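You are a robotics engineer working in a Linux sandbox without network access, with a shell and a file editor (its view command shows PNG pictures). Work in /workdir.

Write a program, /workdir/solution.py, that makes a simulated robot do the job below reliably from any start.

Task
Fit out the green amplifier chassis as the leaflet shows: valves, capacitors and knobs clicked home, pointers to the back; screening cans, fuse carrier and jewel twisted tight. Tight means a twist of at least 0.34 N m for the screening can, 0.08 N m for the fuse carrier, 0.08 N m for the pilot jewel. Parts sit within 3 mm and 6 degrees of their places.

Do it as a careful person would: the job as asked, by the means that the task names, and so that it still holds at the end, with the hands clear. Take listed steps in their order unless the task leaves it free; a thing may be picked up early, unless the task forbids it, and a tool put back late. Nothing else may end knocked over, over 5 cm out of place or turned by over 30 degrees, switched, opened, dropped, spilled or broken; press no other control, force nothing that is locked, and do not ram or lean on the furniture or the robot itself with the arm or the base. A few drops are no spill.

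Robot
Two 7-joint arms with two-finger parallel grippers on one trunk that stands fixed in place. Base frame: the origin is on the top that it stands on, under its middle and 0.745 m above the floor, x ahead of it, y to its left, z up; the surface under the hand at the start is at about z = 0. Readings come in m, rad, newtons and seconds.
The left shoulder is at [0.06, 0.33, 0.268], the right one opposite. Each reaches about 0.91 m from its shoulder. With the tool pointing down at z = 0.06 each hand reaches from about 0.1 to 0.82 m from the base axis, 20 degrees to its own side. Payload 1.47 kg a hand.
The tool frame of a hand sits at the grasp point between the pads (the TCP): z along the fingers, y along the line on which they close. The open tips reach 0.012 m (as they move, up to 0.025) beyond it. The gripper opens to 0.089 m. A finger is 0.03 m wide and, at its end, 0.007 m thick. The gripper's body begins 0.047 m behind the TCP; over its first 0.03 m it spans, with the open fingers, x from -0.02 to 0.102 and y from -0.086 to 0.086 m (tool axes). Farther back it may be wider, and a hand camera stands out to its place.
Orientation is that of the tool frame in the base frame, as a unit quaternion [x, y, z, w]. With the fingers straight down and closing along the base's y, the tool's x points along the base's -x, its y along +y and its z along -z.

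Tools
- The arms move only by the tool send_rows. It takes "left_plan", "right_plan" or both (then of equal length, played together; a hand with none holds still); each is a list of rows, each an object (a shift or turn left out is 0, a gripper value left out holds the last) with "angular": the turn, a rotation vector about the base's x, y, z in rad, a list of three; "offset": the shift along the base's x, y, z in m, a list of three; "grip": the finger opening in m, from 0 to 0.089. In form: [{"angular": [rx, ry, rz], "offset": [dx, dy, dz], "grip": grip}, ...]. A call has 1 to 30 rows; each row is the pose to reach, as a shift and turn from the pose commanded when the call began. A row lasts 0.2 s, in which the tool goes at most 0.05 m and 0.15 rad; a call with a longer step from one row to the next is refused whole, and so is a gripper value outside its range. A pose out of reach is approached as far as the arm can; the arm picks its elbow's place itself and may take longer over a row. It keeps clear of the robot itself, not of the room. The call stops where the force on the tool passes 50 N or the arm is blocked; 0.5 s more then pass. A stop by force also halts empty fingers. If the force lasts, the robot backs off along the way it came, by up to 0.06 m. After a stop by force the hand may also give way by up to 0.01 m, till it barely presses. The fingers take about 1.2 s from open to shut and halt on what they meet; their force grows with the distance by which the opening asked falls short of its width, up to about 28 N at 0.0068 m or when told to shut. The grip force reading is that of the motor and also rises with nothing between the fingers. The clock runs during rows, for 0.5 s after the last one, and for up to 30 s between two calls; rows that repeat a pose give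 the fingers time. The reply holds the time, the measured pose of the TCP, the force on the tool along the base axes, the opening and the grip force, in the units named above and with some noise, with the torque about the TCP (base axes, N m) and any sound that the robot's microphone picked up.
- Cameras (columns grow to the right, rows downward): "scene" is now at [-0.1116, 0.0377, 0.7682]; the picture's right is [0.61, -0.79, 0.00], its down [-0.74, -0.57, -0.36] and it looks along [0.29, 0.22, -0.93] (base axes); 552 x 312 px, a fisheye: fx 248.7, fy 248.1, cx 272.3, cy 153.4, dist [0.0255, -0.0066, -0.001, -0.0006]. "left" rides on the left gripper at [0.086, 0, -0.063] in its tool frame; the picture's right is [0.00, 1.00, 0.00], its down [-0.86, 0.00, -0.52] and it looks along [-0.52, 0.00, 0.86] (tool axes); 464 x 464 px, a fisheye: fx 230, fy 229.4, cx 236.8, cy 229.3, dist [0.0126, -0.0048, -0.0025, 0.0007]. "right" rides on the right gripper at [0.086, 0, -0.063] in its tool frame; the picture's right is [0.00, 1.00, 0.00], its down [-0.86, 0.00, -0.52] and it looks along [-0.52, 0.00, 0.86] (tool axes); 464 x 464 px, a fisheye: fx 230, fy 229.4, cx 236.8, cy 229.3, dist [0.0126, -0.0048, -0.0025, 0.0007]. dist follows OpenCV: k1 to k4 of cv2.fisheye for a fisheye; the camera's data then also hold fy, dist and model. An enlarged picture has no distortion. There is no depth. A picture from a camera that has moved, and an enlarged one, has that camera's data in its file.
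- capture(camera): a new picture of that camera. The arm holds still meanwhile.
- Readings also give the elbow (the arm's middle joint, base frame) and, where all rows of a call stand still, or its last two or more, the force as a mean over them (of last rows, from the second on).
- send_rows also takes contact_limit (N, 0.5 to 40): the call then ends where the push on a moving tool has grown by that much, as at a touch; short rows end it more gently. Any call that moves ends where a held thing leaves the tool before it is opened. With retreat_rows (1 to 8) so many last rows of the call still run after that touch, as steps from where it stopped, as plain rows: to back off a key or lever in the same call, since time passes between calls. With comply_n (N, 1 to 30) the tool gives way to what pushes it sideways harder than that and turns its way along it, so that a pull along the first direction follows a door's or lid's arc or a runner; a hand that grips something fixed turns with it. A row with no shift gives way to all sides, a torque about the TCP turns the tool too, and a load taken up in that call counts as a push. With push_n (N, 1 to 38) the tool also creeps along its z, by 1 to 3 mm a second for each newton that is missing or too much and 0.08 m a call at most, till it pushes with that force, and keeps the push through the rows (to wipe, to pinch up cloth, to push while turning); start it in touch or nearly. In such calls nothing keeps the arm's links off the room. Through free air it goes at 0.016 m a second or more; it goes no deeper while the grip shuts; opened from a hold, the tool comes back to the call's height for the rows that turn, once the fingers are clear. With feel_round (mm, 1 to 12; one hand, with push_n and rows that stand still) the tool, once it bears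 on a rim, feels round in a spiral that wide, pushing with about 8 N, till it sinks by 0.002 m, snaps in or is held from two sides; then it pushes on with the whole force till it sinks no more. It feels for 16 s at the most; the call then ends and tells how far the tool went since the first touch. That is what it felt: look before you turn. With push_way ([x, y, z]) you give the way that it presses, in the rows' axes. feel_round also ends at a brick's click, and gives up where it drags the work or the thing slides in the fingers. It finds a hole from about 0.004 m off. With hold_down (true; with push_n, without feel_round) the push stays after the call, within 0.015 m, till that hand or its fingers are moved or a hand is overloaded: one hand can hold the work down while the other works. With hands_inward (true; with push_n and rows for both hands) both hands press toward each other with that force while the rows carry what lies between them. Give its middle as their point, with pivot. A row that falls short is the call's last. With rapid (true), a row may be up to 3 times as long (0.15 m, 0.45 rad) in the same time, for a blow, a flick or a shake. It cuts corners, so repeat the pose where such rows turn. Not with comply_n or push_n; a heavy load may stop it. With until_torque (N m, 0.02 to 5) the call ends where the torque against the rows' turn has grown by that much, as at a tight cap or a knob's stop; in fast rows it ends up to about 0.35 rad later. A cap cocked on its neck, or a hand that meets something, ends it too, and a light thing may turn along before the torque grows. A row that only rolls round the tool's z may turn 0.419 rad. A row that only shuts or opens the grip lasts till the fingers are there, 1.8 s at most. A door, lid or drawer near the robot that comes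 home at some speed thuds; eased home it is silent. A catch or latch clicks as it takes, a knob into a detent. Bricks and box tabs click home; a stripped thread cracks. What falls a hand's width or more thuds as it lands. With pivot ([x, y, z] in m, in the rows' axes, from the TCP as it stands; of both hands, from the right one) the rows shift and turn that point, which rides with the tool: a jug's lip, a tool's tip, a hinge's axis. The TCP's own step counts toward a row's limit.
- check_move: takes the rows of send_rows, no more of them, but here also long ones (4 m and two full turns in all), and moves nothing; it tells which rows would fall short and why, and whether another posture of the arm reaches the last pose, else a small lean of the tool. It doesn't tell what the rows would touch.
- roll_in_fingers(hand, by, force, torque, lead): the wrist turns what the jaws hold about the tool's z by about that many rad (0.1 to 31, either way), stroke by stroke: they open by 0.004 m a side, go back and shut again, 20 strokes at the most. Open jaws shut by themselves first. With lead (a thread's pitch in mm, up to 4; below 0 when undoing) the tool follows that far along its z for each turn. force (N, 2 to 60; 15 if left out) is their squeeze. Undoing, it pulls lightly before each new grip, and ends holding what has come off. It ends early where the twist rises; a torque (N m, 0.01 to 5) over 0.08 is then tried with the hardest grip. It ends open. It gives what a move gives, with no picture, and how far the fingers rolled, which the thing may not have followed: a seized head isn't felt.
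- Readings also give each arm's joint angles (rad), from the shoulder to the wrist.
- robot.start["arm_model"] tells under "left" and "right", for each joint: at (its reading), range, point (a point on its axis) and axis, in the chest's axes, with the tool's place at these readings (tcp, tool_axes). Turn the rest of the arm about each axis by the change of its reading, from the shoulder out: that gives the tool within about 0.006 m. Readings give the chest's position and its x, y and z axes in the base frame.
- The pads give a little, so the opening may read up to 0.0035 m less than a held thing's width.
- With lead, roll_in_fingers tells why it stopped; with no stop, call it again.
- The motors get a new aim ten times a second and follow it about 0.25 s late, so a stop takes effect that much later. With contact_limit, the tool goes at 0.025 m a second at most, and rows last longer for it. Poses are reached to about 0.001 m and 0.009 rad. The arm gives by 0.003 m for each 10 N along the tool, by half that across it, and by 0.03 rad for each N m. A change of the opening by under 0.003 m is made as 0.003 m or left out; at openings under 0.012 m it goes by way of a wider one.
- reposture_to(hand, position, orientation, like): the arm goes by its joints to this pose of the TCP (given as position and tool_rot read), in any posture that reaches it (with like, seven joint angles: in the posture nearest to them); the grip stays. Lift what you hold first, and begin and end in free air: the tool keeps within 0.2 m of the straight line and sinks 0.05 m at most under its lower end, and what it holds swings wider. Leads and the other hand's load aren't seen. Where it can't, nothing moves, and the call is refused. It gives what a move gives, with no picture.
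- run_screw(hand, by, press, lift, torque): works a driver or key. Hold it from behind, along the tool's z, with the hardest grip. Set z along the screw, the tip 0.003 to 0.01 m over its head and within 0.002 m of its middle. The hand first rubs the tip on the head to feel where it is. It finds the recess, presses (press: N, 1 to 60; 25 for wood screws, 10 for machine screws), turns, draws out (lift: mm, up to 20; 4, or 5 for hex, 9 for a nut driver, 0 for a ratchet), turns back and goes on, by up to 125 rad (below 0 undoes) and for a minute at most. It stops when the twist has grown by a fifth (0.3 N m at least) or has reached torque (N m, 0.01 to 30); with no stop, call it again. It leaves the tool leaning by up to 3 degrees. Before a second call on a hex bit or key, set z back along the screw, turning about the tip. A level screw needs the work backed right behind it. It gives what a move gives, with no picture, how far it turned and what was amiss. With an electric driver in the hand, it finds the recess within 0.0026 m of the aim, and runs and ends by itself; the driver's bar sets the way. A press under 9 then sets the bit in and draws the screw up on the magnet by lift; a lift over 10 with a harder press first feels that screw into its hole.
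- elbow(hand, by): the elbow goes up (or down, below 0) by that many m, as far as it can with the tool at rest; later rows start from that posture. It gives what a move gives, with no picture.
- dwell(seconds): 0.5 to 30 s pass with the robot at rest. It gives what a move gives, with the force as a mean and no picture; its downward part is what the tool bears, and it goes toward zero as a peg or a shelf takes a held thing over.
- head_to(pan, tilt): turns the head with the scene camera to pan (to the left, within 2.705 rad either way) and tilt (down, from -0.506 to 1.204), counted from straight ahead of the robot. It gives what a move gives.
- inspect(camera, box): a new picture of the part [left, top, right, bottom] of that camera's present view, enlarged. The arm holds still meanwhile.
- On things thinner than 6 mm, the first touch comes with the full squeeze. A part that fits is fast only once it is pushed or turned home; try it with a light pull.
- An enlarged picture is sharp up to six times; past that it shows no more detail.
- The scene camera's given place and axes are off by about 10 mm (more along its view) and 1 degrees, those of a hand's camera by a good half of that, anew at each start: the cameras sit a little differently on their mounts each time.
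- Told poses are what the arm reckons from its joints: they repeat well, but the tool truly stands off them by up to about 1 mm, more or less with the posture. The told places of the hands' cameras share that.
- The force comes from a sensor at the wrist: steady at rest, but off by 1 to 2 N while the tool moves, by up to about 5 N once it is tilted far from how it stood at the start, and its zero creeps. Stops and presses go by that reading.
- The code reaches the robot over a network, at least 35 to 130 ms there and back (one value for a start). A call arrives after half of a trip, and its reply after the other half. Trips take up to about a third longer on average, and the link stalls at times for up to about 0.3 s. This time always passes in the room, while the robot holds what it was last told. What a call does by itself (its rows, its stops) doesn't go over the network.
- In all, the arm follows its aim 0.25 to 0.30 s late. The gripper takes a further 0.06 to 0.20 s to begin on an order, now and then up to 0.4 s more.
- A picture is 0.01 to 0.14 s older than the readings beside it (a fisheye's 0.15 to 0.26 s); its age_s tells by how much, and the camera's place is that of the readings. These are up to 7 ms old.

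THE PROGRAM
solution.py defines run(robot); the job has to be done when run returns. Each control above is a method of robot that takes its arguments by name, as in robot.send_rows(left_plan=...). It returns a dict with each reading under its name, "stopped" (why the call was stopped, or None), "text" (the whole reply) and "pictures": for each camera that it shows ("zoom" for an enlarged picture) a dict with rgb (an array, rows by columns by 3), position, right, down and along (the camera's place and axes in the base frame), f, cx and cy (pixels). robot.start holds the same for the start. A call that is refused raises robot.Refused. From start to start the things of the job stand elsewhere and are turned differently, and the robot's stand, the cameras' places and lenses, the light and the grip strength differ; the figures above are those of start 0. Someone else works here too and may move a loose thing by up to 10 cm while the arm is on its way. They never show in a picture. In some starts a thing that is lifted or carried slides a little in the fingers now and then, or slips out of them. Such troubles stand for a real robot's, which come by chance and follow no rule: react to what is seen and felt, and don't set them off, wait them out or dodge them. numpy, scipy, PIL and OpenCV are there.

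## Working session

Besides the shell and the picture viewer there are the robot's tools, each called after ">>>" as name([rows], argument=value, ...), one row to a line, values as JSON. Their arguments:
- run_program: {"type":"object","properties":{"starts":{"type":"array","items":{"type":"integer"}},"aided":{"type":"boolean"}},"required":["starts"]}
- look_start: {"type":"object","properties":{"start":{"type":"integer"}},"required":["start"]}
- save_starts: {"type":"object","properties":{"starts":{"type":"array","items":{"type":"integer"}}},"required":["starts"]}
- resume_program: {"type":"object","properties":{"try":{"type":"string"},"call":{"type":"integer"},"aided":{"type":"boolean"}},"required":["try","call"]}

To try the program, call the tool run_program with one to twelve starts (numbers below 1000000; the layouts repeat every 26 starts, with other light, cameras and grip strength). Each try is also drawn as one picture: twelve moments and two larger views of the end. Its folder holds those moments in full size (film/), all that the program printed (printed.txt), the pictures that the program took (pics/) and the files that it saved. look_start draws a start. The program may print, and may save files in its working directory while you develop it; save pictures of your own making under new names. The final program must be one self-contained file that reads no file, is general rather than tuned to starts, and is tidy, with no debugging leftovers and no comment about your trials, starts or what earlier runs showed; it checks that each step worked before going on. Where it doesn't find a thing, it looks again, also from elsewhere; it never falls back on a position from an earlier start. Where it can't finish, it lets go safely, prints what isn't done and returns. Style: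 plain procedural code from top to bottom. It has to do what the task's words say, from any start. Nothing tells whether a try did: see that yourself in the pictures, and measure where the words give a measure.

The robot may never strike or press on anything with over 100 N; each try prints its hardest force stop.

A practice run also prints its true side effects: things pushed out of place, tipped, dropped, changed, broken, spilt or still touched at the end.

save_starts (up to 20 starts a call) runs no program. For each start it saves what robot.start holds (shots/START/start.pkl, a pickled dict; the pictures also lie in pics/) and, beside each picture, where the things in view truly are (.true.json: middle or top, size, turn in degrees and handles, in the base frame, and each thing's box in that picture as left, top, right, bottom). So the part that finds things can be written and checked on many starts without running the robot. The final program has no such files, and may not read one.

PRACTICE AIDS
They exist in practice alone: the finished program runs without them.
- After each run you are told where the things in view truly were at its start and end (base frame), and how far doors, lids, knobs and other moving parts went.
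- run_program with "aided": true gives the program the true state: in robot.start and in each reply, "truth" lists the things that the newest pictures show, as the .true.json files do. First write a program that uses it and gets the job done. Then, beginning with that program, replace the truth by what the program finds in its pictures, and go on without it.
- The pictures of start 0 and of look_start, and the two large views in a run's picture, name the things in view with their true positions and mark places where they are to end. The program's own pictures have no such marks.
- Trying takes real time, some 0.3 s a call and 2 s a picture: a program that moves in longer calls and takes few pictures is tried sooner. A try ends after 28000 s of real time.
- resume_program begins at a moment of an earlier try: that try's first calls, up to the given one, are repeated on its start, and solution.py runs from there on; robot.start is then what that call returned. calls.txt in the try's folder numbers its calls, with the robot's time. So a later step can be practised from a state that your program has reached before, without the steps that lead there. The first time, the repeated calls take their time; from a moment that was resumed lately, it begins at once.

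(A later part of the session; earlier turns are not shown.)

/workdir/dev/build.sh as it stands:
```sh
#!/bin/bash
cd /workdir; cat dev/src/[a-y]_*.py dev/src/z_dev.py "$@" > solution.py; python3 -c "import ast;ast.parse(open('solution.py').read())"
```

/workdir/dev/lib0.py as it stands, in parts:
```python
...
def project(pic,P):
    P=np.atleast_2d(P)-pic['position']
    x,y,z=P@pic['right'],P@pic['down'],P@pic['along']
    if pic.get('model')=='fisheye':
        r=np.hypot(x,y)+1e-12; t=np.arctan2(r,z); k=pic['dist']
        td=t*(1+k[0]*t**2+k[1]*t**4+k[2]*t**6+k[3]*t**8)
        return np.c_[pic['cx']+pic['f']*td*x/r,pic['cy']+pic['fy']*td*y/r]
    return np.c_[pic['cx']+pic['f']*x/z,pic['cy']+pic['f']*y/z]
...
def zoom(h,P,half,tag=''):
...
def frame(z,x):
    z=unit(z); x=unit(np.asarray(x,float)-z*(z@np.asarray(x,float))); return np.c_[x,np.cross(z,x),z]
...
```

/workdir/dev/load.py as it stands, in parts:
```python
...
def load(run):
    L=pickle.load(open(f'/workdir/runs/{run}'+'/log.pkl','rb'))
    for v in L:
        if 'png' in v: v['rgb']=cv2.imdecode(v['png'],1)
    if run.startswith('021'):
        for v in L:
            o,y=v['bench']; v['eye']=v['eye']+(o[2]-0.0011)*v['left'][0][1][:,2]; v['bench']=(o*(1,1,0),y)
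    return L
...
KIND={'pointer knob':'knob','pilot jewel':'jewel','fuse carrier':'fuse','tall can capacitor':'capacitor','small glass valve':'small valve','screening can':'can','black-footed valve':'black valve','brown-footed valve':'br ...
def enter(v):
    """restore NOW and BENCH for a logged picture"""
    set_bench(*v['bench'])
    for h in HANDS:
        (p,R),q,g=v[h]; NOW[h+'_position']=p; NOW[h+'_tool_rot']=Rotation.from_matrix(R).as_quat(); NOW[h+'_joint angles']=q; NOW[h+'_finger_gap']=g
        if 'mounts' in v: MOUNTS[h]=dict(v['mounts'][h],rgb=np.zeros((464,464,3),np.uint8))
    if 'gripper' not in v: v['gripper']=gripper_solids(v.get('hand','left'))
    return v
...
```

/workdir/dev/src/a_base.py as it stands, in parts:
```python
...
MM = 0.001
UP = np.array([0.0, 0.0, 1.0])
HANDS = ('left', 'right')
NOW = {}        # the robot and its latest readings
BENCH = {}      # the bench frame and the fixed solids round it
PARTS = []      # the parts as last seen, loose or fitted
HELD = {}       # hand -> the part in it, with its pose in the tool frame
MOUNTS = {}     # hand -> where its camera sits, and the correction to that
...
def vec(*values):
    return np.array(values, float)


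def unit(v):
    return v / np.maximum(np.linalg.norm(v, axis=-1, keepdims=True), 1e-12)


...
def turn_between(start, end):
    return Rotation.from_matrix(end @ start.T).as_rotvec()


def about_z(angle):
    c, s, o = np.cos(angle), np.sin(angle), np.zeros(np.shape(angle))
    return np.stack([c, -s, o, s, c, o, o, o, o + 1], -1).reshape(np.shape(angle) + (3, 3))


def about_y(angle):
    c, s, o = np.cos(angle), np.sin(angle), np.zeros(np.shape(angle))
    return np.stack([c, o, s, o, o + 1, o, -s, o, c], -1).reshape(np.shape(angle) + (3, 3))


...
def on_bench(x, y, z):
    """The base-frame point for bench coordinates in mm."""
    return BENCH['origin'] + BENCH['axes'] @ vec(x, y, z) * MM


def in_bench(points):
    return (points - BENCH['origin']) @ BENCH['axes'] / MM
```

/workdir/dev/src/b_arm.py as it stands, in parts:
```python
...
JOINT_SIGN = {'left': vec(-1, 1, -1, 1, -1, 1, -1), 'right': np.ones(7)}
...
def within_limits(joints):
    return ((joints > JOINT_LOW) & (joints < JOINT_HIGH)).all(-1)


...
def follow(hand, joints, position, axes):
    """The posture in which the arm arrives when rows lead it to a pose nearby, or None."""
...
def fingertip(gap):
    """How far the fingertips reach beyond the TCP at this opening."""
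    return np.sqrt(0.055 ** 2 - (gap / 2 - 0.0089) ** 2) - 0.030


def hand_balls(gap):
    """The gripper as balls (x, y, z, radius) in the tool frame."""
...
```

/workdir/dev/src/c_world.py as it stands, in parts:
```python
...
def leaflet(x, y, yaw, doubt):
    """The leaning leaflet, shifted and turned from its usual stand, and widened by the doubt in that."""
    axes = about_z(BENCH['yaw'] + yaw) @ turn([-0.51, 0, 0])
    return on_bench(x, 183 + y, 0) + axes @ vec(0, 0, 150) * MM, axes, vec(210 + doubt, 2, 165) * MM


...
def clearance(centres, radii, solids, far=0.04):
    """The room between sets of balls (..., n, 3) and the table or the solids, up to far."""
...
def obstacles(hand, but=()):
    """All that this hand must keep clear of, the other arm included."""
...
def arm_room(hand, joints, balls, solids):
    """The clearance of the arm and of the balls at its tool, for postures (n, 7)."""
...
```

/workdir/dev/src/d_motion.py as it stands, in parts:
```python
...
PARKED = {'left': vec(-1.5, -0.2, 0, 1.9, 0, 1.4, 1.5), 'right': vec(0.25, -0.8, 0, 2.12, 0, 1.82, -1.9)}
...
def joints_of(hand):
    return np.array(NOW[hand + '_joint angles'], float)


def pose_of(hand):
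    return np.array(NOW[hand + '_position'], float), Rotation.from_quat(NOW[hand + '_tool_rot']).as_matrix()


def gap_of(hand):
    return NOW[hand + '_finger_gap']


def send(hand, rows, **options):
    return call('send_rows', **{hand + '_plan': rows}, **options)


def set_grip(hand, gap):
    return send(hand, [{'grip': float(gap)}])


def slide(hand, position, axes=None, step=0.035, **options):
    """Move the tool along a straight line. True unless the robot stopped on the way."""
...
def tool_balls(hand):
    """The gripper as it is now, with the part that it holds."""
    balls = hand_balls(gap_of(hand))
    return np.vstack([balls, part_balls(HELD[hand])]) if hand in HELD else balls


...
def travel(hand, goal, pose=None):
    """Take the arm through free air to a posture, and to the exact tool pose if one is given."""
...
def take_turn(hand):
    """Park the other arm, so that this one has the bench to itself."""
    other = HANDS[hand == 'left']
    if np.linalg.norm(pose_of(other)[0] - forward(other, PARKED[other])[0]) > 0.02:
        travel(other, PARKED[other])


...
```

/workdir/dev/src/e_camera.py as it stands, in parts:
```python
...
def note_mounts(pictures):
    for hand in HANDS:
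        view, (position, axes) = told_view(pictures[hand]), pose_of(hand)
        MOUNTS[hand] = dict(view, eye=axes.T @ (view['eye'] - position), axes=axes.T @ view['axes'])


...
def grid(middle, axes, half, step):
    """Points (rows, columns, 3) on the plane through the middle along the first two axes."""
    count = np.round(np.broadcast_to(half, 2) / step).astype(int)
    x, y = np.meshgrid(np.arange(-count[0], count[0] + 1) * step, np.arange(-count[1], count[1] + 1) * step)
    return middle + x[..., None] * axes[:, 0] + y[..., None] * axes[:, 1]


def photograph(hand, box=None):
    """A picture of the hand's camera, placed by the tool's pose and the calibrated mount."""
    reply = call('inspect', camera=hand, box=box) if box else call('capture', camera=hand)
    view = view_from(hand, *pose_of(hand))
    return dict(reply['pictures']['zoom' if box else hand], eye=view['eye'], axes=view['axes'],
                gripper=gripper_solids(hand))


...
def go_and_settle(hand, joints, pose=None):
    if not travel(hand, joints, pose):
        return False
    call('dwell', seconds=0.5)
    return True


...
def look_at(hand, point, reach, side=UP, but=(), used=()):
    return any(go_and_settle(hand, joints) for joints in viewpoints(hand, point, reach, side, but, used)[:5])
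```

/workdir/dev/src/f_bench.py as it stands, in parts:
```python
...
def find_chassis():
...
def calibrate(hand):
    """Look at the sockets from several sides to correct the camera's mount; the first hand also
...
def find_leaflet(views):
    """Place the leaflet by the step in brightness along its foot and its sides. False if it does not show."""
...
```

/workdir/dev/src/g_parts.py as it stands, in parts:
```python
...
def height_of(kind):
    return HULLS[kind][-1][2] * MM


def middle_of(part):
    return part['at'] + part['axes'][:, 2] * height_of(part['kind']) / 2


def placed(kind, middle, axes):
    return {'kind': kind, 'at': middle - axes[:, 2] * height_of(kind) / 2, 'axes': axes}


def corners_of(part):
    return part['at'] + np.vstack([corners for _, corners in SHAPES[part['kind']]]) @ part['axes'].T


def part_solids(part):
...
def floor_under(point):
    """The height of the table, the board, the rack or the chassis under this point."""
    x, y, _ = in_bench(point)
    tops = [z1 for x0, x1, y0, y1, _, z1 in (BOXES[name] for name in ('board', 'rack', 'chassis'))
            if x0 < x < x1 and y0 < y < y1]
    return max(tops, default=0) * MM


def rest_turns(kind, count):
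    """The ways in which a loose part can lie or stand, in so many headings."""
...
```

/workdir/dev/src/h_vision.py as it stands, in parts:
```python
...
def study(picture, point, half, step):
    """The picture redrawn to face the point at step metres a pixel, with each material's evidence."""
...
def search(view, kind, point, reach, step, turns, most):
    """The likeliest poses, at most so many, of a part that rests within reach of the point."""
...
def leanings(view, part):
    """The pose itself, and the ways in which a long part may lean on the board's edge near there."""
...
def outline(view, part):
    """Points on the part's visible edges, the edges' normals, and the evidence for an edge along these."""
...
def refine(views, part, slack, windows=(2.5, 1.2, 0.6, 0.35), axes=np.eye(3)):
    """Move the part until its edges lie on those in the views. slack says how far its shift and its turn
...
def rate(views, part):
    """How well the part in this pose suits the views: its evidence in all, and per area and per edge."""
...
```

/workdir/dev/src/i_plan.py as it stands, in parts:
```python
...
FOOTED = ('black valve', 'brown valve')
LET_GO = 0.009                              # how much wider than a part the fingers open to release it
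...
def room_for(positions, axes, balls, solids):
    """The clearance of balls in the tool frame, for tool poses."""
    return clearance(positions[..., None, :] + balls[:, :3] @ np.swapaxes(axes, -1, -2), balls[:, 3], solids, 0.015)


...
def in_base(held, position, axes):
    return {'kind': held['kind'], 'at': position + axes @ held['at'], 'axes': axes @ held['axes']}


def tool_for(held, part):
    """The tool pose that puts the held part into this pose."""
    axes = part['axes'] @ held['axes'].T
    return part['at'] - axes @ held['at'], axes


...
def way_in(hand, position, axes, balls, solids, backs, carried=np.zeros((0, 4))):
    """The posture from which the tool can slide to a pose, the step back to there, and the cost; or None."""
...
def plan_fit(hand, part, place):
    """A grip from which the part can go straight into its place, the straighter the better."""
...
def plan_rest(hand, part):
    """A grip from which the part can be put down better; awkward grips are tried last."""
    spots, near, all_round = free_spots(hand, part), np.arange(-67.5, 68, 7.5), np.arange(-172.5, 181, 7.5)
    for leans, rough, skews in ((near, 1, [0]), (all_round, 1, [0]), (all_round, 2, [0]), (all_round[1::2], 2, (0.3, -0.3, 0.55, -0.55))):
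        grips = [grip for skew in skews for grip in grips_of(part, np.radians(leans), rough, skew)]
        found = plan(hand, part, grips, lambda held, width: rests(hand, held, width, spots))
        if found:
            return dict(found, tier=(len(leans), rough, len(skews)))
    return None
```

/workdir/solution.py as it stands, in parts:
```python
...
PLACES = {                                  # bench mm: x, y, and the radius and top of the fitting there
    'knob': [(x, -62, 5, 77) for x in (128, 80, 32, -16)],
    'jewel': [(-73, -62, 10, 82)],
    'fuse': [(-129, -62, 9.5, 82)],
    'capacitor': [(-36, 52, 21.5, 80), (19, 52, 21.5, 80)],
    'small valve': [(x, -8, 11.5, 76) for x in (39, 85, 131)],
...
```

View /workdir/dev/v.png

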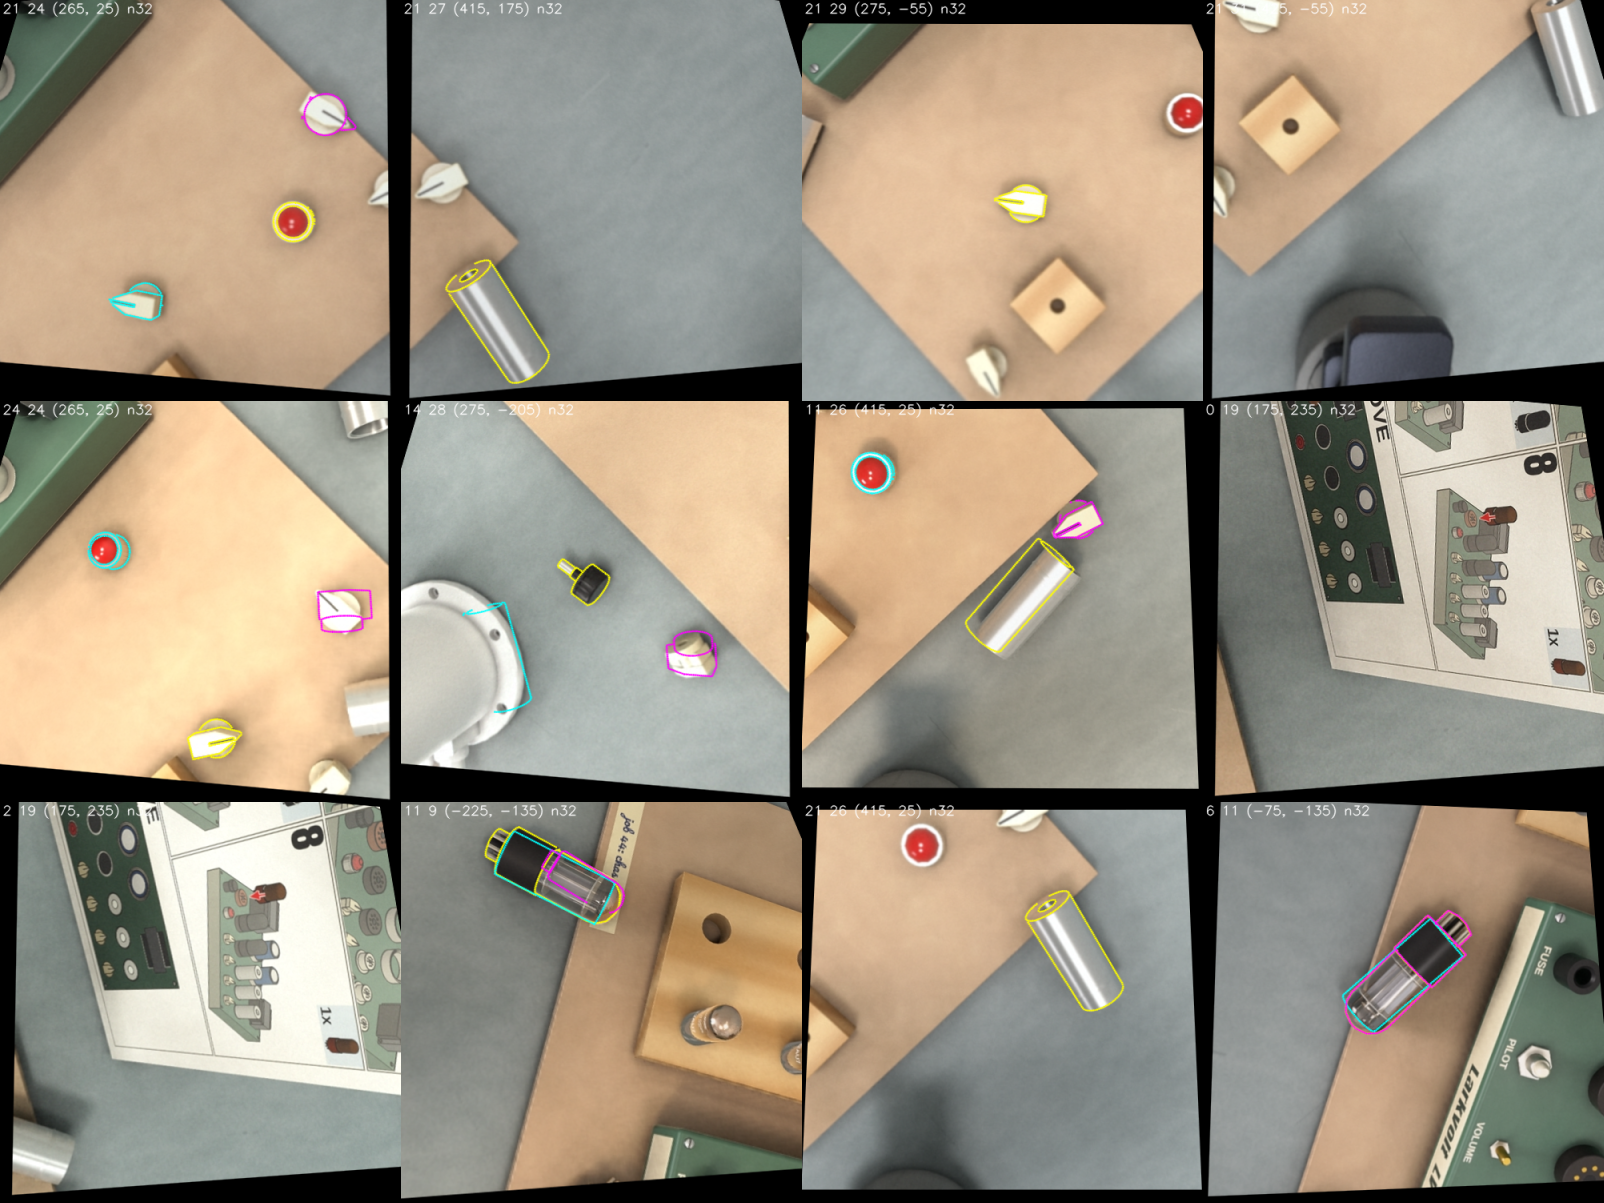

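```bash
cd /workdir/dev; cat /tmp/c.txt; cat > /tmp/d.py <<'E'
exec(open('/workdir/dev/load.py').read())
from collections import Counter
D={}
for s in range(26):
    al={}
    for c in ['scene','right','left']:
        for t in json.load(open(f'/workdir/shots/{s}/pics/000_{c}.true.json'))['things']: al[(t['name'],tuple(t['centre']))]=t
    for t in al.values(): D.setdefault(t['name'],Counter())[(t['tilt'],round(t['centre'][2]*1000))]+=1
for k,v in D.items(): print(k,sorted(v.items()))
R=[]
for s in (0,4,6,14,21,24,11,2):
    L=load('021_start%d'%s); G={}; W=[enter(v) for v in L if v['tag']=='wide']; find_leaflet([W[3],W[4]]); SO=BENCH['solids']
    for v in L:
        if v['tag']=='close' and KIND[v['thing']['name']] in('can','capacitor'): G.setdefault(tuple(v['thing']['centre']),[]).append(enter(v))
    BENCH['solids']=SO
    for c,vs in G.items():
        t=vs[0]['thing']; kind=KIND[t['name']]; c=vec(*c); views=[study(v,c,0.065,0.0003) for v in vs]
        cands=[q for p in search(views[0],kind,c,0.012,0.001,rest_turns(kind,72),4) for q in leanings(views[0],p)]
        p=max([rate(views,refine(views,p,(0.01,0.01,0.004,0.2,0.2,0.3))) for p in cands],key=lambda p:p['score'])
        q=placed(kind,middle_of(p),p['axes']@about_y(np.pi)); out=[]
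        for w in views:
            a=p['axes'][:,2]; sg=np.sign((w['eye']-c)@a); end=middle_of(p)+sg*a*height_of(kind)/2; ang=np.degrees(np.arcsin(unit(w['eye']-end)@a*sg))
            out.append('%3.0f %s %5.0f'%(ang,'top' if sg>0 else 'bot',rate([w],p)['score']-rate([w],q)['score']))
        R.append((kind,s,' | '.join(out)))
for r in sorted(R): print(*r)
E
OMP_NUM_THREADS=1 python3 /tmp/d.py
```

```text
0 3s can[72  1]: k0 off32 d0.19 k0 off29 d0.19 | kno[217 -73]: k0 off28 d0.19
1 3s 
2 3s 
3 3s cap[818 236]: k0 off31 d0.25
4 3s 
5 3s 
6 3s kno[128 182]: k0 off31 d0.19
7 3s can[ 65 -50]: k0 off38 d0.25
8 3s 
9 3s 
10 3s can[106 182]: k0 off27 d0.19
11 3s 
12 3s 
13 3s 
14 3s 
15 3s 
16 3s 
17 3s 
18 3s 
19 3s 
20 3s 
21 3s 
22 3s 
23 3s 
24 4s fus[ 24 205]: k2 off16 d0.19 k1 off13 d0.25
25 3s 
brown-footed valve [((0, 60), 2), ((91, 16), 13), ((91, 27), 1), ((91, 28), 7), ((104, 23), 1), ((107, 25), 1), ((108, 25), 1)]
black-footed valve [((0, 60), 6), ((71, 26), 1), ((75, 24), 2), ((76, 24), 1), ((78, 22), 1), ((80, 22), 1), ((90, 28), 2), ((91, 15), 2), ((91, 16), 10), ((91, 27), 7), ((91, 28), 15), ((94, 18), 1), ((102, 22), 1), ((102, 23), 1), ((103, 23), 1)]
small glass valve [((0, 49), 77)]
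screening can [((0, 47), 1), ((78, 21), 2), ((79, 21), 2), ((85, 17), 1), ((89, 26), 5), ((90, 14), 6), ((90, 15), 26), ((90, 26), 1), ((90, 27), 26), ((91, 26), 3), ((102, 22), 1), ((103, 21), 2), ((104, 22), 1), ((111, 25), 1)]
tall can capacitor [((0, 47), 3), ((70, 28), 1), ((74, 26), 1), ((75, 26), 1), ((76, 25), 1), ((77, 25), 1), ((90, 17), 4), ((90, 18), 8), ((90, 29), 16), ((90, 30), 12), ((103, 25), 2), ((105, 26), 1), ((108, 28), 1)]
pointer knob [((0, 11), 15), ((0, 23), 74), ((18, 14), 1), ((100, 9), 6), ((107, 9), 8)]
fuse carrier [((90, 12), 10), ((90, 23), 1), ((90, 24), 14), ((180, 16), 1)]
pilot jewel [((0, 24), 1)]
can 0   2 bot    99 |  11 top   301
can 0   3 bot  -171 |  33 bot  1217
can 0  -8 bot    28 |  39 bot  1820
can 2   5 bot   -88 |  39 bot  2321
can 2  -9 bot    12 |  23 bot  1174
can 2 -10 top    50 |  37 top  2102
can 4  -7 bot    51 |  26 bot   563
can 4  -9 bot    -6 |  24 bot  1456
can 4 -10 bot     2 |  22 top   128
can 6  -7 bot    10 |  39 bot  2507
can 6  -9 bot    23 |  40 bot  2028
can 6 -10 top   -24 |  22 top  1194
can 11  -8 bot    -1 |  24 bot  1549
can 11 -10 bot   -31 |  37 top  2180
can 11 -10 top     9 |  22 top  1045
can 14   2 bot     1 |  52 bot  1622
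can 14  -8 bot    25 |  41 bot  1997
can 14 -10 top     2 |  20 top   302
can 21   1 bot   150 |  28 bot  1558
can 21   1 top   -45 |  50 top  1586
can 21  -8 bot     6 |  40 bot  1022
can 24  -9 bot   -25 |  39 bot  1778
can 24 -10 bot    -3 |  17 top   320
can 24 -10 top     6 |  -9 bot     5
capacitor 0   1 bot  -250 |  20 bot  1150
capacitor 0 -10 top     0 |  36 bot  2821
capacitor 2   7 top   717
capacitor 4  -8 bot     0 |  22 bot  1455
capacitor 4  -9 top     0 |  20 bot   958
capacitor 6   6 top   710 |  19 top  1170
capacitor 6  11 top   549
capacitor 11 -10 top     0 |  22 top  1194
capacitor 11 -10 top     0 |  36 bot  2773
capacitor 14  -8 top     0 |  19 bot   947
capacitor 14  -9 top     0 |  21 bot  1177
capacitor 21  -1 top   126 |  23 bot   959
capacitor 21  25 top   675
capacitor 24  -8 top     0 |  20 bot  1376
```

```bash
cd /workdir/dev; cat > src/j_stock.py <<'E'
# ---------------------------------------------------------------- taking stock

LOOKOUTS = [(-400, -130), (-420, 140), (-150, -210), (-150, 160), (100, 160), (130, -190), (370, 130), (370, -130)]
TILE = 125                                  # mm between the middles of the pictures of a search


def loose(kind):
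    return [part for part in PARTS if part['kind'] == kind and not part.get('fitted')]


def forget(part):
    PARTS[:] = [other for other in PARTS if other is not part]


def spine_of(part):
    return part['at'] + np.linspace(0.2, 0.8, 5)[:, None] * height_of(part['kind']) * part['axes'][:, 2]


def collides(part, but=None):
    """Whether this pose runs through a fixed thing or through another part."""
    others = [other for other in PARTS if other is not but]
    solids = [solid for name, solid in BENCH['solids'].items() if name != 'leaflet']
    return (clearance(spine_of(part), 0, solids + [solid for other in others for solid in part_solids(other)]) < 0.001
            or any(clearance(spine_of(other), 0, part_solids(part)) < 0.001 for other in others))


def in_rack(kind, point, reach):
    poses = [{'kind': kind, 'at': on_bench(*hole), 'axes': np.eye(3)} for hole in RACK_HOLES.get(kind, ())]
    return [dict(pose, racked=True) for pose in poses if np.linalg.norm((pose['at'] - point)[:2]) < reach]


def scan(hand, lookout, tiles, side):
    """Look down on the tiles round a lookout (bench mm). Returns what may be parts, and the wide picture."""
    point, found = on_bench(*lookout, 15), []
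    if not look_at(hand, point + 0.05 * UP, 0.31, side):
        return [], None
    wide = photograph(hand)
    for tile in tiles:
        point = on_bench(*tile, 15)
        picture = zoom(hand, point, 0.125)
        if picture:
            found.append((picture, point))
    return found, wide


def sightings(picture, point):
    """All that may be a missing part in this picture."""
    view, found = study(picture, point, 0.135, 0.0005), []
    for kind in SHAPES:
        if sum(part['kind'] == kind for part in PARTS) < len(PLACES[kind]):
            poses = [pose for pose in search(view, kind, point, 0.092, 0.002, rest_turns(kind, 24), 4)
                     if pose['score'] > 200]
            found += [rate([view], refine([view], pose, (0.01, 0.01, 0.002, 0.1, 0.1, 0.3))) for pose in poses]
            found += [rate([view], pose) for pose in in_rack(kind, point, 0.092)]
    return [pose for pose in found if pose['colour'] > 0.4 and pose['sharp'] > 0.4 and pose['score'] > 400]


def survey(hand, side):
    """Search the whole bench. The pictures from the back also place the leaflet."""
    tiles = grid(np.zeros(2), np.eye(2), (4 * TILE, 2 * TILE), TILE).reshape(-1, 2)
    nearest = np.linalg.norm(tiles[:, None] - LOOKOUTS, axis=-1).argmin(1)
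    pictures, wides = [], []
    for k, lookout in enumerate(LOOKOUTS):
        more, wide = scan(hand, lookout, tiles[nearest == k], side)
        pictures += more
        if wide and abs(lookout[0]) < 200 and lookout[1] > 0:
            wides.append(wide)
    if wides and 'leaflet foot' not in BENCH['solids']:
        find_leaflet(wides)
    dbg_pictures(pictures, wides)
    return [pose for picture, point in pictures for pose in sightings(picture, point)]


def search_round(hand, point, side):
    """Search the neighbourhood of a point."""
    middle = in_bench(point)[:2]
    tiles = middle + TILE / 2 * np.array([(1, 1), (1, -1), (-1, -1), (-1, 1)])
    return [pose for picture, point in scan(hand, middle, tiles, side)[0] for pose in sightings(picture, point)]


def close_view(hand, part):
    half = 0.065 if height_of(part['kind']) > 0.05 else 0.045
    picture = zoom(hand, middle_of(part), half)
    dbg_keep(picture, 'close', part=dict(part))
    return picture and study(picture, middle_of(part), half, half / 210)


def settled(part):
    """The pose made exact, where it is next to a plain way of resting."""
    kind, middle, axes = part['kind'], middle_of(part), part['axes']
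    floors = {floor_under(corner) for corner in corners_of(part)[::3]}
    if abs(axes[2, 2]) > 0.994:
        axis = np.sign(axes[2, 2]) * UP
    elif abs(axes[2, 2]) < 0.06 and kind != 'knob':
        axis = unit(axes[:, 2] * (1, 1, 0)) - 0.022 * UP * (kind in FOOTED)
    else:
        return part
    pose = placed(kind, middle, frame(axis, axes[:, 0]))
    drop = max(floors) - corners_of(pose)[:, 2].min()
    return dict(part, at=pose['at'] + drop * UP, axes=pose['axes']) if abs(drop) < 0.0025 else part


def best_fit(views, part):
    """The pose near that of the part, and for a valve also the kind, that suits the views best."""
    middle, fits = middle_of(part), []
    for kind in FOOTED if part['kind'] in FOOTED else [part['kind']]:
        poses = [leaning for pose in search(views[0], kind, middle, 0.016, 0.001, rest_turns(kind, 72), 4)
                 for leaning in leanings(views[0], pose)]
        for pose in poses + [placed(kind, middle, part['axes'])]:
            fits.append(rate(views, settled(refine(views, pose, (0.01, 0.01, 0.004, 0.2, 0.2, 0.3)))))
        fits += [rate(views, refine(views, pose, (3e-4, 3e-4, 1e-4, 1e-3, 1e-3, 1e-3))) for pose in in_rack(kind, middle, 0.03)]
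    return max(fits, key=lambda fit: fit['score'] * (1.2 if fit.get('racked') else 1))


def way_up_is_sure(views, part):
    """Whether the views tell the two ends of a can or a capacitor apart."""
    if part['kind'] not in ('can', 'capacitor'):
        return True
    middle, axis = middle_of(part), part['axes'][:, 2]
    end_on = [view for view in views if abs(unit(view['eye'] - middle) @ axis) > 0.48]
    other_way = placed(part['kind'], middle, part['axes'] @ about_y(np.pi))
    return bool(end_on) and rate(end_on, part)['score'] > rate(end_on, other_way)['score'] + 350


def examine(hand, part):
    """Look at a part from close by and from several sides, and note its pose. False if it is not there."""
    views, fit, side = [], part, UP
    for look in range(4):
        if look_at(hand, middle_of(fit), 0.19, side, [part], [view['eye'] for view in views]):
            view = close_view(hand, fit)
            if view:
                views.append(view)
                fit = best_fit(views, fit)
                dbg_fit('examine %d' % look, fit, views)
                good = fit['colour'] > 0.7 and fit['sharp'] > 0.65 and way_up_is_sure(views, fit)
                if len(views) >= 2 and (good or fit['colour'] < 0.3):
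                    break
        homeward = unit((on_bench(100, -60, 0) - middle_of(fit)) * (1, 1, 0))
        axis = fit['axes'][:, 2] * (1, 1, 0)
        along = unit(axis) * np.sign(axis @ homeward) if abs(fit['axes'][2, 2]) < 0.7 else homeward
        side = unit(UP + 1.1 * about_z((0, np.pi, 1.2, 0)[look]) @ along)
    if not views or fit['colour'] < 0.5 or fit['sharp'] < 0.55 or collides(fit, part):
        return False
    part.update(kind=fit['kind'], at=fit['at'], axes=fit['axes'], sure=way_up_is_sure(views, fit), examined=True, real=True)
    return True


def take_stock(hand, candidates=()):
    """Fill the gaps in the set of parts from the candidates, and examine each part whose pose is in doubt."""
    while True:
        for pose in sorted(candidates, key=lambda pose: -pose['score']):
            if sum(part['kind'] == pose['kind'] for part in PARTS) < len(PLACES[pose['kind']]) and not collides(pose):
                PARTS.append({key: pose[key] for key in ('kind', 'at', 'axes')})
        doubtful = [part for part in PARTS if not part.get('examined')]
        if not doubtful:
            return
        part = min(doubtful, key=lambda part: np.linalg.norm(part['at'] - pose_of(hand)[0]))
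        kind, middle = part['kind'], middle_of(part)
        candidates = [pose for pose in candidates
                      if pose['kind'] != kind or np.linalg.norm(middle_of(pose) - middle) > 0.015]
        if not examine(hand, part):
            dbg('  not there:', kind, in_bench(middle).round())
            forget(part)
            if part.get('real'):
                candidates += search_round(hand, middle, UP)


E
python3 - <<'E'
s=open('/workdir/dev/src/j_stock.py').read()
s=s.replace('''    """Look down on the tiles round a lookout (bench mm). Returns what may be parts, and the wide picture."""
    point, found = on_bench(*lookout, 15), []
    if not look_at(hand, point + 0.05 * UP, 0.31, side):
        return [], None
    wide = photograph(hand)
    for tile in tiles:
        point = on_bench(*tile, 15)
        picture = zoom(hand, point, 0.125)
        if picture:
            found.append((picture, point))
    return found, wide
''','''    """Pictures of the tiles round a lookout (bench mm), each with its middle; and a wide picture."""
    if not look_at(hand, on_bench(*lookout, 130), 0.245, side):
        return [], None
    pictures = [(zoom(hand, point, 0.125), point) for point in [on_bench(*tile, 15) for tile in tiles]]
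    return [pair for pair in pictures if pair[0]], photograph(hand)
''')
open('/workdir/dev/src/j_stock.py','w').write(s)
E
cat > src/k_work.py <<'E'
# ---------------------------------------------------------------- handling

ENTRY = {                                   # mm above its seat at which a part first meets its fitting
    'knob': 13, 'jewel': 18, 'fuse': 19, 'capacitor': 18, 'small valve': 8, 'can': 63, 'black valve': 14,
    'brown valve': 14,
}
TWISTED = {                                 # mm above its seat under which it rests when it is ready to be turned
    'jewel': 7, 'fuse': 8, 'can': 6,
}


def holding(hand):
    return gap_of(hand) > 0.005


def carried(hand):
    return in_base(HELD[hand], *pose_of(hand))


def grip_to(hand, gap):
    if abs(gap_of(hand) - gap) > 0.002:
        set_grip(hand, gap)


def back_out(hand, back):
    """Draw the tool straight back, with the robot's own guard against a touch."""
    return slide(hand, pose_of(hand)[0] + back, step=0.015)


def lift(hand, back):
    """Raise what the hand holds into free air: straight up if there is room, or else the way the hand came."""
    (position, axes), solids = pose_of(hand), obstacles(hand)
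    for rise in (0.07 * UP, 0.045 * UP, back + 0.02 * UP, back):
        joints = follow(hand, joints_of(hand), position + rise, axes)
        way = position + np.linspace(0.3, 1, 6)[:, None] * rise
        if (joints is not None and arm_room(hand, joints[None], tool_balls(hand), solids)[0] > 0.005
                and room_for(way, axes, hand_balls(gap_of(hand)), solids).min() > 0):
            break
    slide(hand, position + min(0.012, rise[2]) * UP, step=0.006)
    slide(hand, position + rise, step=0.015)
    return rise


def shift_of(hand, part):
    """How far the part lies from where it was seen, judged from just before it; None if it is not there."""
    view = close_view(hand, part)
    if not view or outline(view, part) is None:
        return np.zeros(3)
    fit = rate([view], refine([view], part, (0.003, 0.003, 0.0003, 0.01, 0.01, 0.1)))
    shift = middle_of(fit) - middle_of(part)
    dbg_fit('before', fit, [view], shift=shift)
    telling = 0 if part['kind'] == 'knob' else 2
    if (fit['colour'] > 0.4 and fit['sharp'] > 0.55 and np.linalg.norm(shift) < 0.003
            and fit['axes'][:, telling] @ part['axes'][:, telling] > 0.99):
        return 0.5 * shift
    return None


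def pick(hand, part, found):
    """Take the part as planned and lift it. False if the hand comes away empty."""
    position, axes, back = found['position'], found['axes'], found['back']
    grip_to(hand, found['gap'])
    if not go_and_settle(hand, found['joints'], (position + back, axes)):
        return False
    shift = shift_of(hand, part)
    if shift is None:
        if np.linalg.norm(part.get('doubted', np.inf) - middle_of(part)) > 0.003:
            part.update(examined=False, doubted=middle_of(part))
            return False
        shift = np.zeros(3)
    part['examined'] = False
    if not slide(hand, position + shift, axes, step=0.02, contact_limit=6):
        dbg('  touched on the way in', (pose_of(hand)[0] - position - shift) / MM, NOW[hand + '_ft_force'])
        if np.linalg.norm(pose_of(hand)[0] - position - shift) > 0.002:
            back_out(hand, position + back - pose_of(hand)[0])
            return False
    set_grip(hand, 0)
    dbg('  gripped %.1f of %.1f' % (gap_of(hand) / MM, found['width'] / MM), NOW[hand + '_ft_force'], 'off', (pose_of(hand)[0] - position - shift) / MM)
    if not -0.004 < gap_of(hand) - found['width'] < 0.003:
        set_grip(hand, max(found['gap'], gap_of(hand) + 0.006))
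        back_out(hand, back)
        return False
    HELD[hand] = dict(found['held'], width=found['width'], seen=part)
    forget(part)
    found['rise'] = lift(hand, back)
    return still_held(hand)


def still_held(hand):
    """Whether the part is still in the hand. If it is not, it is noted as lying somewhere below."""
    if holding(hand):
        return True
    print('The %s slipped out of the fingers.' % HELD[hand]['kind'])
    part = carried(hand)
    lying = placed(part['kind'], middle_of(part), about_y(np.pi / 2))
    leave(hand, dict(lying, at=lying['at'] + (floor_under(lying['at']) - corners_of(lying)[:, 2].min()) * UP))
    call('dwell', seconds=2)
    return False


def leave(hand, pose, **state):
    """Note that the held part now has this pose."""
    part = HELD.pop(hand)['seen']
    part.update(at=pose['at'], axes=pose['axes'], **state)
    PARTS.append(part)
    return part


def let_go(hand, back, **state):
    pose = carried(hand)
    set_grip(hand, min(0.089, HELD[hand]['width'] + LET_GO))
    part = leave(hand, pose, **state)
    back_out(hand, back)
    return part


def check_hold(hand):
    """Look at the part in the hand, and correct its pose there if it has slid in the fingers."""
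    part, axes = carried(hand), pose_of(hand)[1]
    view = close_view(hand, part)
    if not view:
        return
    fit = rate([view], refine([view], part, (0.004, 0.0005, 0.004, 0.02, 0.15, 0.02), axes=axes))
    dbg_fit('in hand', fit, [view], was=rate([view], part), axes=axes)


def put_down(hand, put):
    """Carry the held part to where the plan puts it, lower it till it touches and let it go."""
    position, axes, back = put['position'], put['axes'], put['back']
    arrived = travel(hand, put['joints'], (position + back, axes))
    if not still_held(hand) or not arrived:
        return False
    slide(hand, position + 0.012 * UP, axes, step=0.015)
    slide(hand, position - 0.003 * UP, axes, step=0.003, contact_limit=3)
    dbg('  put down', (pose_of(hand)[0] - position) / MM, NOW[hand + '_ft_force'])
    if still_held(hand):
        let_go(hand, back)
    return True


def press(hand, force, **options):
    """Push straight down with this force for a moment. True if something was heard to snap home."""
    reply = send(hand, [{'offset': [0, 0, 0]}] * 8, push_n=force, push_way=[0, 0, -1], **options)
    dbg('  press', force, 'at', in_bench(carried(hand)['at']).round(1) if hand in HELD else '', NOW[hand + '_ft_force'], reply['stopped'] or '', heard(reply))
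    return 'snap' in heard(reply)


def heard(reply):
    return ' '.join(line for line in reply['text'].splitlines() if line.startswith('heard'))


def push_home(hand, goal):
    """Push the held part from just over its fitting into it. True once it has snapped in, or for a part
    that is twisted, once it lies deep enough."""
    kind = goal['kind']

    def height():
        return (carried(hand)['at'] - goal['at'])[2] / MM

    for _ in range(8):
        before = height()
        if press(hand, 6, comply_n=1):
            return True
        if before - height() < 1.5 or not holding(hand):
            break
    if kind in TWISTED:
        return height() < TWISTED[kind]
    return holding(hand) and (press(hand, 14, comply_n=1) or press(hand, 26) or press(hand, 26))


def insert(hand, put):
    """Bring the held part over its place and into it. False, with the part still held or lost, if it fails."""
    goal = put['goal']
    arrived = go_and_settle(hand, put['joints'], (put['position'] + put['back'], put['axes']))
    if not still_held(hand) or not arrived:
        return False
    check_hold(hand)
    for attempt in range(7):
        position, axes = tool_for(HELD[hand], goal)
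        aside = 0.002 * about_z(2.1 * attempt + (attempt > 3)) @ unit(axes[:, 0] * (1, 1, 0)) * (attempt > 0)
        over = position + aside + (ENTRY[goal['kind']] + 4) * MM * UP
        slide(hand, over, axes, step=0.012)
        if push_home(hand, goal):
            return True
        if not still_held(hand):
            return False
        slide(hand, vec(*pose_of(hand)[0][:2], over[2]), step=0.01)
    slide(hand, put['position'] + put['back'], put['axes'], step=0.015)
    return False


E
cat > src/l_twist.py <<'E'
# ---------------------------------------------------------------- twisting

TWIST_GRIP = {'jewel': 5, 'fuse': 21, 'can': 55}        # mm up the part at which the fingertips hold it


def grip_from_above(hand, part, yaws, sweep):
    """Bring the open fingers round a part that stands in its place, with room to turn it clockwise."""
    width = 2 * max(radius for radius, _, _ in HULLS[part['kind']]) * MM
    position = part['at'] + (TWIST_GRIP[part['kind']] * MM + fingertip(width)) * UP
    balls, solids, ways = hand_balls(width + 0.008), obstacles(hand, [part]), []
    for yaw in yaws:
        axes = about_z(BENCH['yaw'] + yaw) @ about_y(np.pi)
        way = way_in(hand, position, axes, balls, solids, [0.05 * UP])
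        if way:
            joints = way['joints'] + np.linspace(0, sweep, 7)[:, None] * JOINT_SIGN[hand] * np.eye(7)[6]
            if within_limits(joints).all():
                room = room_for(position, axes @ about_z(vec(0, sweep)), balls, solids).min()
                ways.append(dict(way, cost=way['cost'] - 100 * min(room, 0.005)))
    if not ways:
        return False
    way = min(ways, key=lambda way: way['cost'])
    grip_to(hand, width + 0.008)
    if not travel(hand, way['joints'], (position + way['back'], way['axes'])):
        return False
    if slide(hand, position, way['axes'], step=0.02, contact_limit=6):
        set_grip(hand, 0)
        dbg('  gripped for the twist %.1f of %.1f' % (gap_of(hand) / MM, width / MM), NOW[hand + '_ft_force'], joints_of(hand))
        if abs(gap_of(hand) - width) < 0.003:
            return True
        set_grip(hand, width + 0.008)
    back_out(hand, way['back'])
    return False


def screw_in(hand, part):
    """Roll the jewel or the fuse carrier in the fingers until the twist rises."""
    if not grip_from_above(hand, part, np.arange(12) * np.pi / 6, 1.0):
        return False
    tight = False
    for _ in range(5):
        reply = call('roll_in_fingers', hand=hand, by=8.0, lead=1.5, torque=0.12, force=15)
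        dbg('  roll', in_bench(pose_of(hand)[0]).round(1), reply['text'].split('chest axes')[-1][60:].replace('\n', ' | ')[-200:])
        tight = 'twist' in reply['text']
        if tight:
            break
    back_out(hand, 0.05 * UP)
    return tight


def twist_can(hand, part):
    """Turn the can clockwise, in steps that get finer, until the torque is well over what is asked."""
    for _ in range(3):
        if not grip_from_above(hand, part, np.radians([45, 225, 35, 215, 55, 235]), 1.75):
            return False
        zero, turned, torque = NOW[hand + '_torque'][2], 0, 0
        while turned < 1.8 and torque < 0.45:
            step = 0.35 if turned < 1 else 0.08 if torque < 0.12 else 0.025
            rows = [{'angular': [0, 0, -step * k / 3]} for k in (1, 2, 3, 3)]
            reply = send(hand, rows, **({'push_n': 5} if torque < 0.12 else {}))
            turned, torque = turned + step, NOW[hand + '_torque'][2] - zero
            dbg('  twist %.2f %.2f' % (turned, torque), in_bench(pose_of(hand)[0]).round(1), NOW[hand + '_ft_force'], reply['stopped'] or '', heard(reply))
            if reply['stopped']:
                break
        set_grip(hand, 0.038)
        back_out(hand, 0.05 * UP)
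        if torque >= 0.45:
            return True
    return False


E
cat > src/m_main.py <<'E'
# ---------------------------------------------------------------- the job

ORDER = ('knob', 'jewel', 'fuse', 'capacitor', 'small valve', 'can', 'black valve', 'brown valve')


def give_back(hand, found):
    """Put the held part back where it was taken from."""
    joints = follow(hand, found['joints'], found['position'] + found['rise'], found['axes'])
    return put_down(hand, dict(found, joints=found['joints'] if joints is None else joints, back=found['rise']))


def move_aside(hand, part, found):
    dbg('  rest plan', part['kind'], in_bench(middle_of(part)).round(), 'cost %.1f' % found['cost'], '->', in_bench(middle_of(found['put']['goal'])).round(), found['put']['goal']['axes'][:, 2].round(1))
    part['moves'] = part.get('moves', 0) + 1
    if pick(hand, part, found) and not put_down(hand, found['put']) and hand in HELD:
        give_back(hand, found)


def choose(hand, parts, place):
    """The part to take next and the plan for it: into the place if that is easy enough, or else to a
    better spot on the bench."""
    plans = [(part, plan_fit(hand, part, place)) for part in parts if part['sure'] or part.get('moves', 0) > 1]
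    plans = [(found['cost'] - 1.5 * part.get('moves', 0), part, dict(found, fits=True)) for part, found in plans if found]
    if min([cost for cost, _, _ in plans], default=np.inf) > 2.2:
        others = [(part, plan_rest(hand, part)) for part in parts]
        plans += [(1.5 + 0.5 * found['cost'] + part.get('moves', 0), part, found) for part, found in others if found]
    return min(plans, key=lambda option: option[0], default=(0, None, None))[1:]


def fit(hand, kind, place):
    """Bring a part of this kind into this place, and twist it tight if it is made for that."""
    sides = [UP, unit(on_bench(0, -500, 1000) - on_bench(0, 0, 0))]
    for _ in range(12):
        take_stock(hand)
        while not loose(kind) and sides:
            take_stock(hand, survey(hand, sides.pop(0)))
        part, found = choose(hand, loose(kind), place)
        if hand in HELD or not found:
            return False
        if not found.get('fits'):
            move_aside(hand, part, found)
            continue
        dbg('  fit plan', in_bench(middle_of(part)).round(), 'cost %.1f' % found['cost'], 'lean %.0f' % np.degrees(np.arccos(-found['held']['axes'][2, 2])))
        if not pick(hand, part, found):
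            continue
        if insert(hand, found['put']):
            let_go(hand, found['put']['back'], fitted=True, examined=True)
            part.update(at=on_bench(*place[:2], part['at'][2] / MM), axes=found['put']['goal']['axes'])
            if kind not in TWISTED:
                return True
            return twist_can(hand, part) if kind == 'can' else screw_in(hand, part)
        if hand in HELD:
            give_back(hand, found)
    return False


def run(robot):
    NOW.update(robot.start, robot=robot)
    note_mounts(robot.start['pictures'])
    hand = 'left'
    if not find_chassis():
        print('Nothing is done: the chassis was not found.')
        return
    take_turn(hand)
    if not (calibrate(hand) or calibrate(hand)):
        print('Nothing is done: the sockets could not be measured.')
        return
    take_stock(hand, survey(hand, UP))
    dbg_stock()
    for part in [part for part in PARTS if part['kind'] in ORDER[3:] and in_bench(part['at'])[1] > 85
                 and abs(in_bench(part['at'])[0]) < 200]:
        found = plan_rest(hand, part)
        if found:
            move_aside(hand, part, found)
            take_stock(hand)
    undone = []
    for kind in ORDER:
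        for place in PLACES[kind]:
            dbg_step(kind, place)
            if not fit(hand, kind, place):
                undone.append(kind)
                dbg('FAILED', kind)
    travel(hand, PARKED[hand])
    print('Not done: ' + ', '.join(undone) if undone else 'All parts are fitted.')
E
cat > src/z_dev.py <<'E'
import pickle, time, traceback
np.set_printoptions(precision=2, suppress=True, linewidth=170)
LOG=[]; DEV={'n':0,'out':open('dbg.txt','w'),'ims':[],'cpu':time.process_time()}
KIND={'pointer knob':'knob','pilot jewel':'jewel','fuse carrier':'fuse','tall can capacitor':'capacitor','small glass valve':'small valve','screening can':'can','black-footed valve':'black valve','brown-footed valve':'brown valve'}
def dbg(*a):
    print('%4d %6.1f'%(DEV['n'],NOW.get('clock',0)),*a,file=DEV['out'],flush=True)
_call=call
def call(name, **a):
    q0={h:joints_of(h) for h in HANDS}; DEV['n']+=1
    try: r=_call(name,**a)
    except Exception as e:
        dbg('REFUSED',name,str(e)[:200]); raise
    if name=='reposture_to':
        h=a['hand']; err=np.abs(joints_of(h)-a['like']).max()
        if err>0.5 or r['stopped']: dbg('  SWING %s dq %.2f err %.2f'%(h,np.abs(q0[h]-a['like']).max(),err),(1000*(pose_of(h)[0]-a['position'])).round(1),r['stopped'] or '')
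    elif r.get('stopped'): dbg('  STOP',name,r['stopped'][:160])
    if heard(r) and 'push_n' not in a: dbg('  HEARD',name,heard(r))
    return r
def dbg_keep(view,tag,**k):
    if view is None: return None
    v={a:b for a,b in view.items() if a!='rgb'}; v.update(k); v['tag']=tag; v['png']=cv2.imencode('.png',view['rgb'])[1]; v['truth']=NOW.get('truth'); v['clock']=NOW['clock']; v['n']=DEV['n']
    for h in HANDS: v[h]=(pose_of(h),joints_of(h),gap_of(h))
    v['bench']=(BENCH['origin'],BENCH['yaw']); v['solids']=dict(BENCH['solids']); v['parts']=[dict(p) for p in PARTS]; v['held']=dict(HELD.get('left',{}))
    v['mounts']={h:{a:b for a,b in m.items() if a!='rgb'} for h,m in MOUNTS.items()}; LOG.append(v); return view
def dbg_pictures(pictures,wides):
    for p,c in pictures: dbg_keep(p,'tile',point=c)
    for w in wides: dbg_keep(w,'wide')
    dbg('survey',len(pictures),'tiles; leaflet','leaflet foot' in BENCH['solids'])
def dbg_err(p,axes=None):
    T=[t for t in NOW.get('truth') or [] if KIND.get(t['name'])==p['kind']]
    m=middle_of(p)+(p['axes'][:,0]*0.0023 if p['kind']=='knob' else 0)
    if not T: return ''
    t=min(T,key=lambda t:np.linalg.norm(m-t['centre'])); e=(m-t['centre'])/MM
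    return 'err %s tilt %.0f/%d'%((e if axes is None else e@axes).round(1),np.degrees(np.arccos(p['axes'][2,2].clip(-1,1))),t['tilt'])
def dbg_fit(tag,fit,views,shift=None,was=None,axes=None):
    s='  %s %s %s sc %.0f col %.2f sh %.2f %s'%(tag,fit['kind'],in_bench(middle_of(fit)).round(),fit['score'],fit['colour'],fit['sharp'],dbg_err(fit,axes))
    if shift is not None: s+=' shift %s'%(shift/MM).round(1)
    if was is not None: s+=' | moved %s rot %s was sh %.2f %s'%(((middle_of(fit)-middle_of(was))@axes/MM).round(1),np.degrees(turn_between(was['axes'],fit['axes'])@axes).round(1),was['sharp'],dbg_err(was,axes))
    dbg(s); w=views[-1]; im=w['rgb'].copy()
    for p,c in ((was,(0,255,255)),(fit,(255,255,0))):
        o=p and outline(w,p)
        if o:
            for u in project(w,o[0]): cv2.circle(im,tuple(np.int32(u*16).tolist()),10,c,-1,cv2.LINE_AA,4)
    cv2.putText(im,'%d %s'%(DEV['n'],tag),(3,18),0,0.6,(255,255,0),1,cv2.LINE_AA); DEV['ims'].append((DEV['n'],tag,cv2.imencode('.jpg',im[:,:,::-1])[1]))
def dbg_stock():
    dbg('STOCK',{k:sum(p['kind']==k for p in PARTS) for k in PLACES},'unsure',[p['kind'] for p in PARTS if not p['sure']],'cpu %.0f'%(time.process_time()-DEV['cpu']))
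def dbg_step(kind,place):
    dbg('STEP',kind,place[:2],'cpu %.0f'%(time.process_time()-DEV['cpu']))
    DEV.setdefault('states',{})[DEV['n']]=pickle.dumps((dict(BENCH),PARTS,MOUNTS,kind,place))
_run=run
def run(robot):
    try: _run(robot)
    except Exception:
        dbg(traceback.format_exc()); print(traceback.format_exc()[-400:])
    finally:
        pickle.dump(LOG,open('log.pkl','wb')); pickle.dump(DEV['ims'],open('ims.pkl','wb')); pickle.dump(DEV.get('states'),open('states.pkl','wb'))
E
sed -i "s/return dict(found, tier=(len(leans), rough, len(skews)))/return found/" src/i_plan.py
cat >> load.py <<'E'
def dbg(*a,**k): pass
dbg_keep=dbg_fit=dbg_pictures=dbg_stock=dbg_step=dbg
E
./build.sh; grep -m3 -h -B1 -A1 "heard" ../runs/015_start8/calls.txt | cut -c1-300; head -c 600 ../runs/015_start8/calls.txt; grep -n "def extra" -A4 lib0.py core0.py | head -20; ls ../runs/015_start8
```

```text
1 2.5 s send_rows
2 7.3 s send_rows
3 8.4 s dwell
4 8.4 s inspect
5 8.5 s inspect
6 9.7 s send_rows
7 11.1 s send_rows
8 12.5 s send_rows
9 13.9 s send_rows
10 16.9 s send_rows
11 18.3 s send_rows
12 19.7 s send_rows
13 20.7 s dwell
14 20.8 s inspect
15 25.9 s send_rows
16 27.5 s send_rows
17 28.5 s send_rows
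18 29.5 s dwell
19 29.6 s inspect
20 31.8 s send_rows
21 33.9 s send_rows
22 34.0 s inspect
23 54.0 s roll_in_fingers
24 54.1 s inspect
25 91.8 s roll_in_fingers
26 91.8 s inspect
27 116.7 s roll_in_fingers
28 116.7 s inspect
29 117.9 s send_rows
30 119.1 s send_rows
31 120.3 s send_rows
calls.txt
film
film.png
log.pkl
pics
printed.txt
solution.py
```

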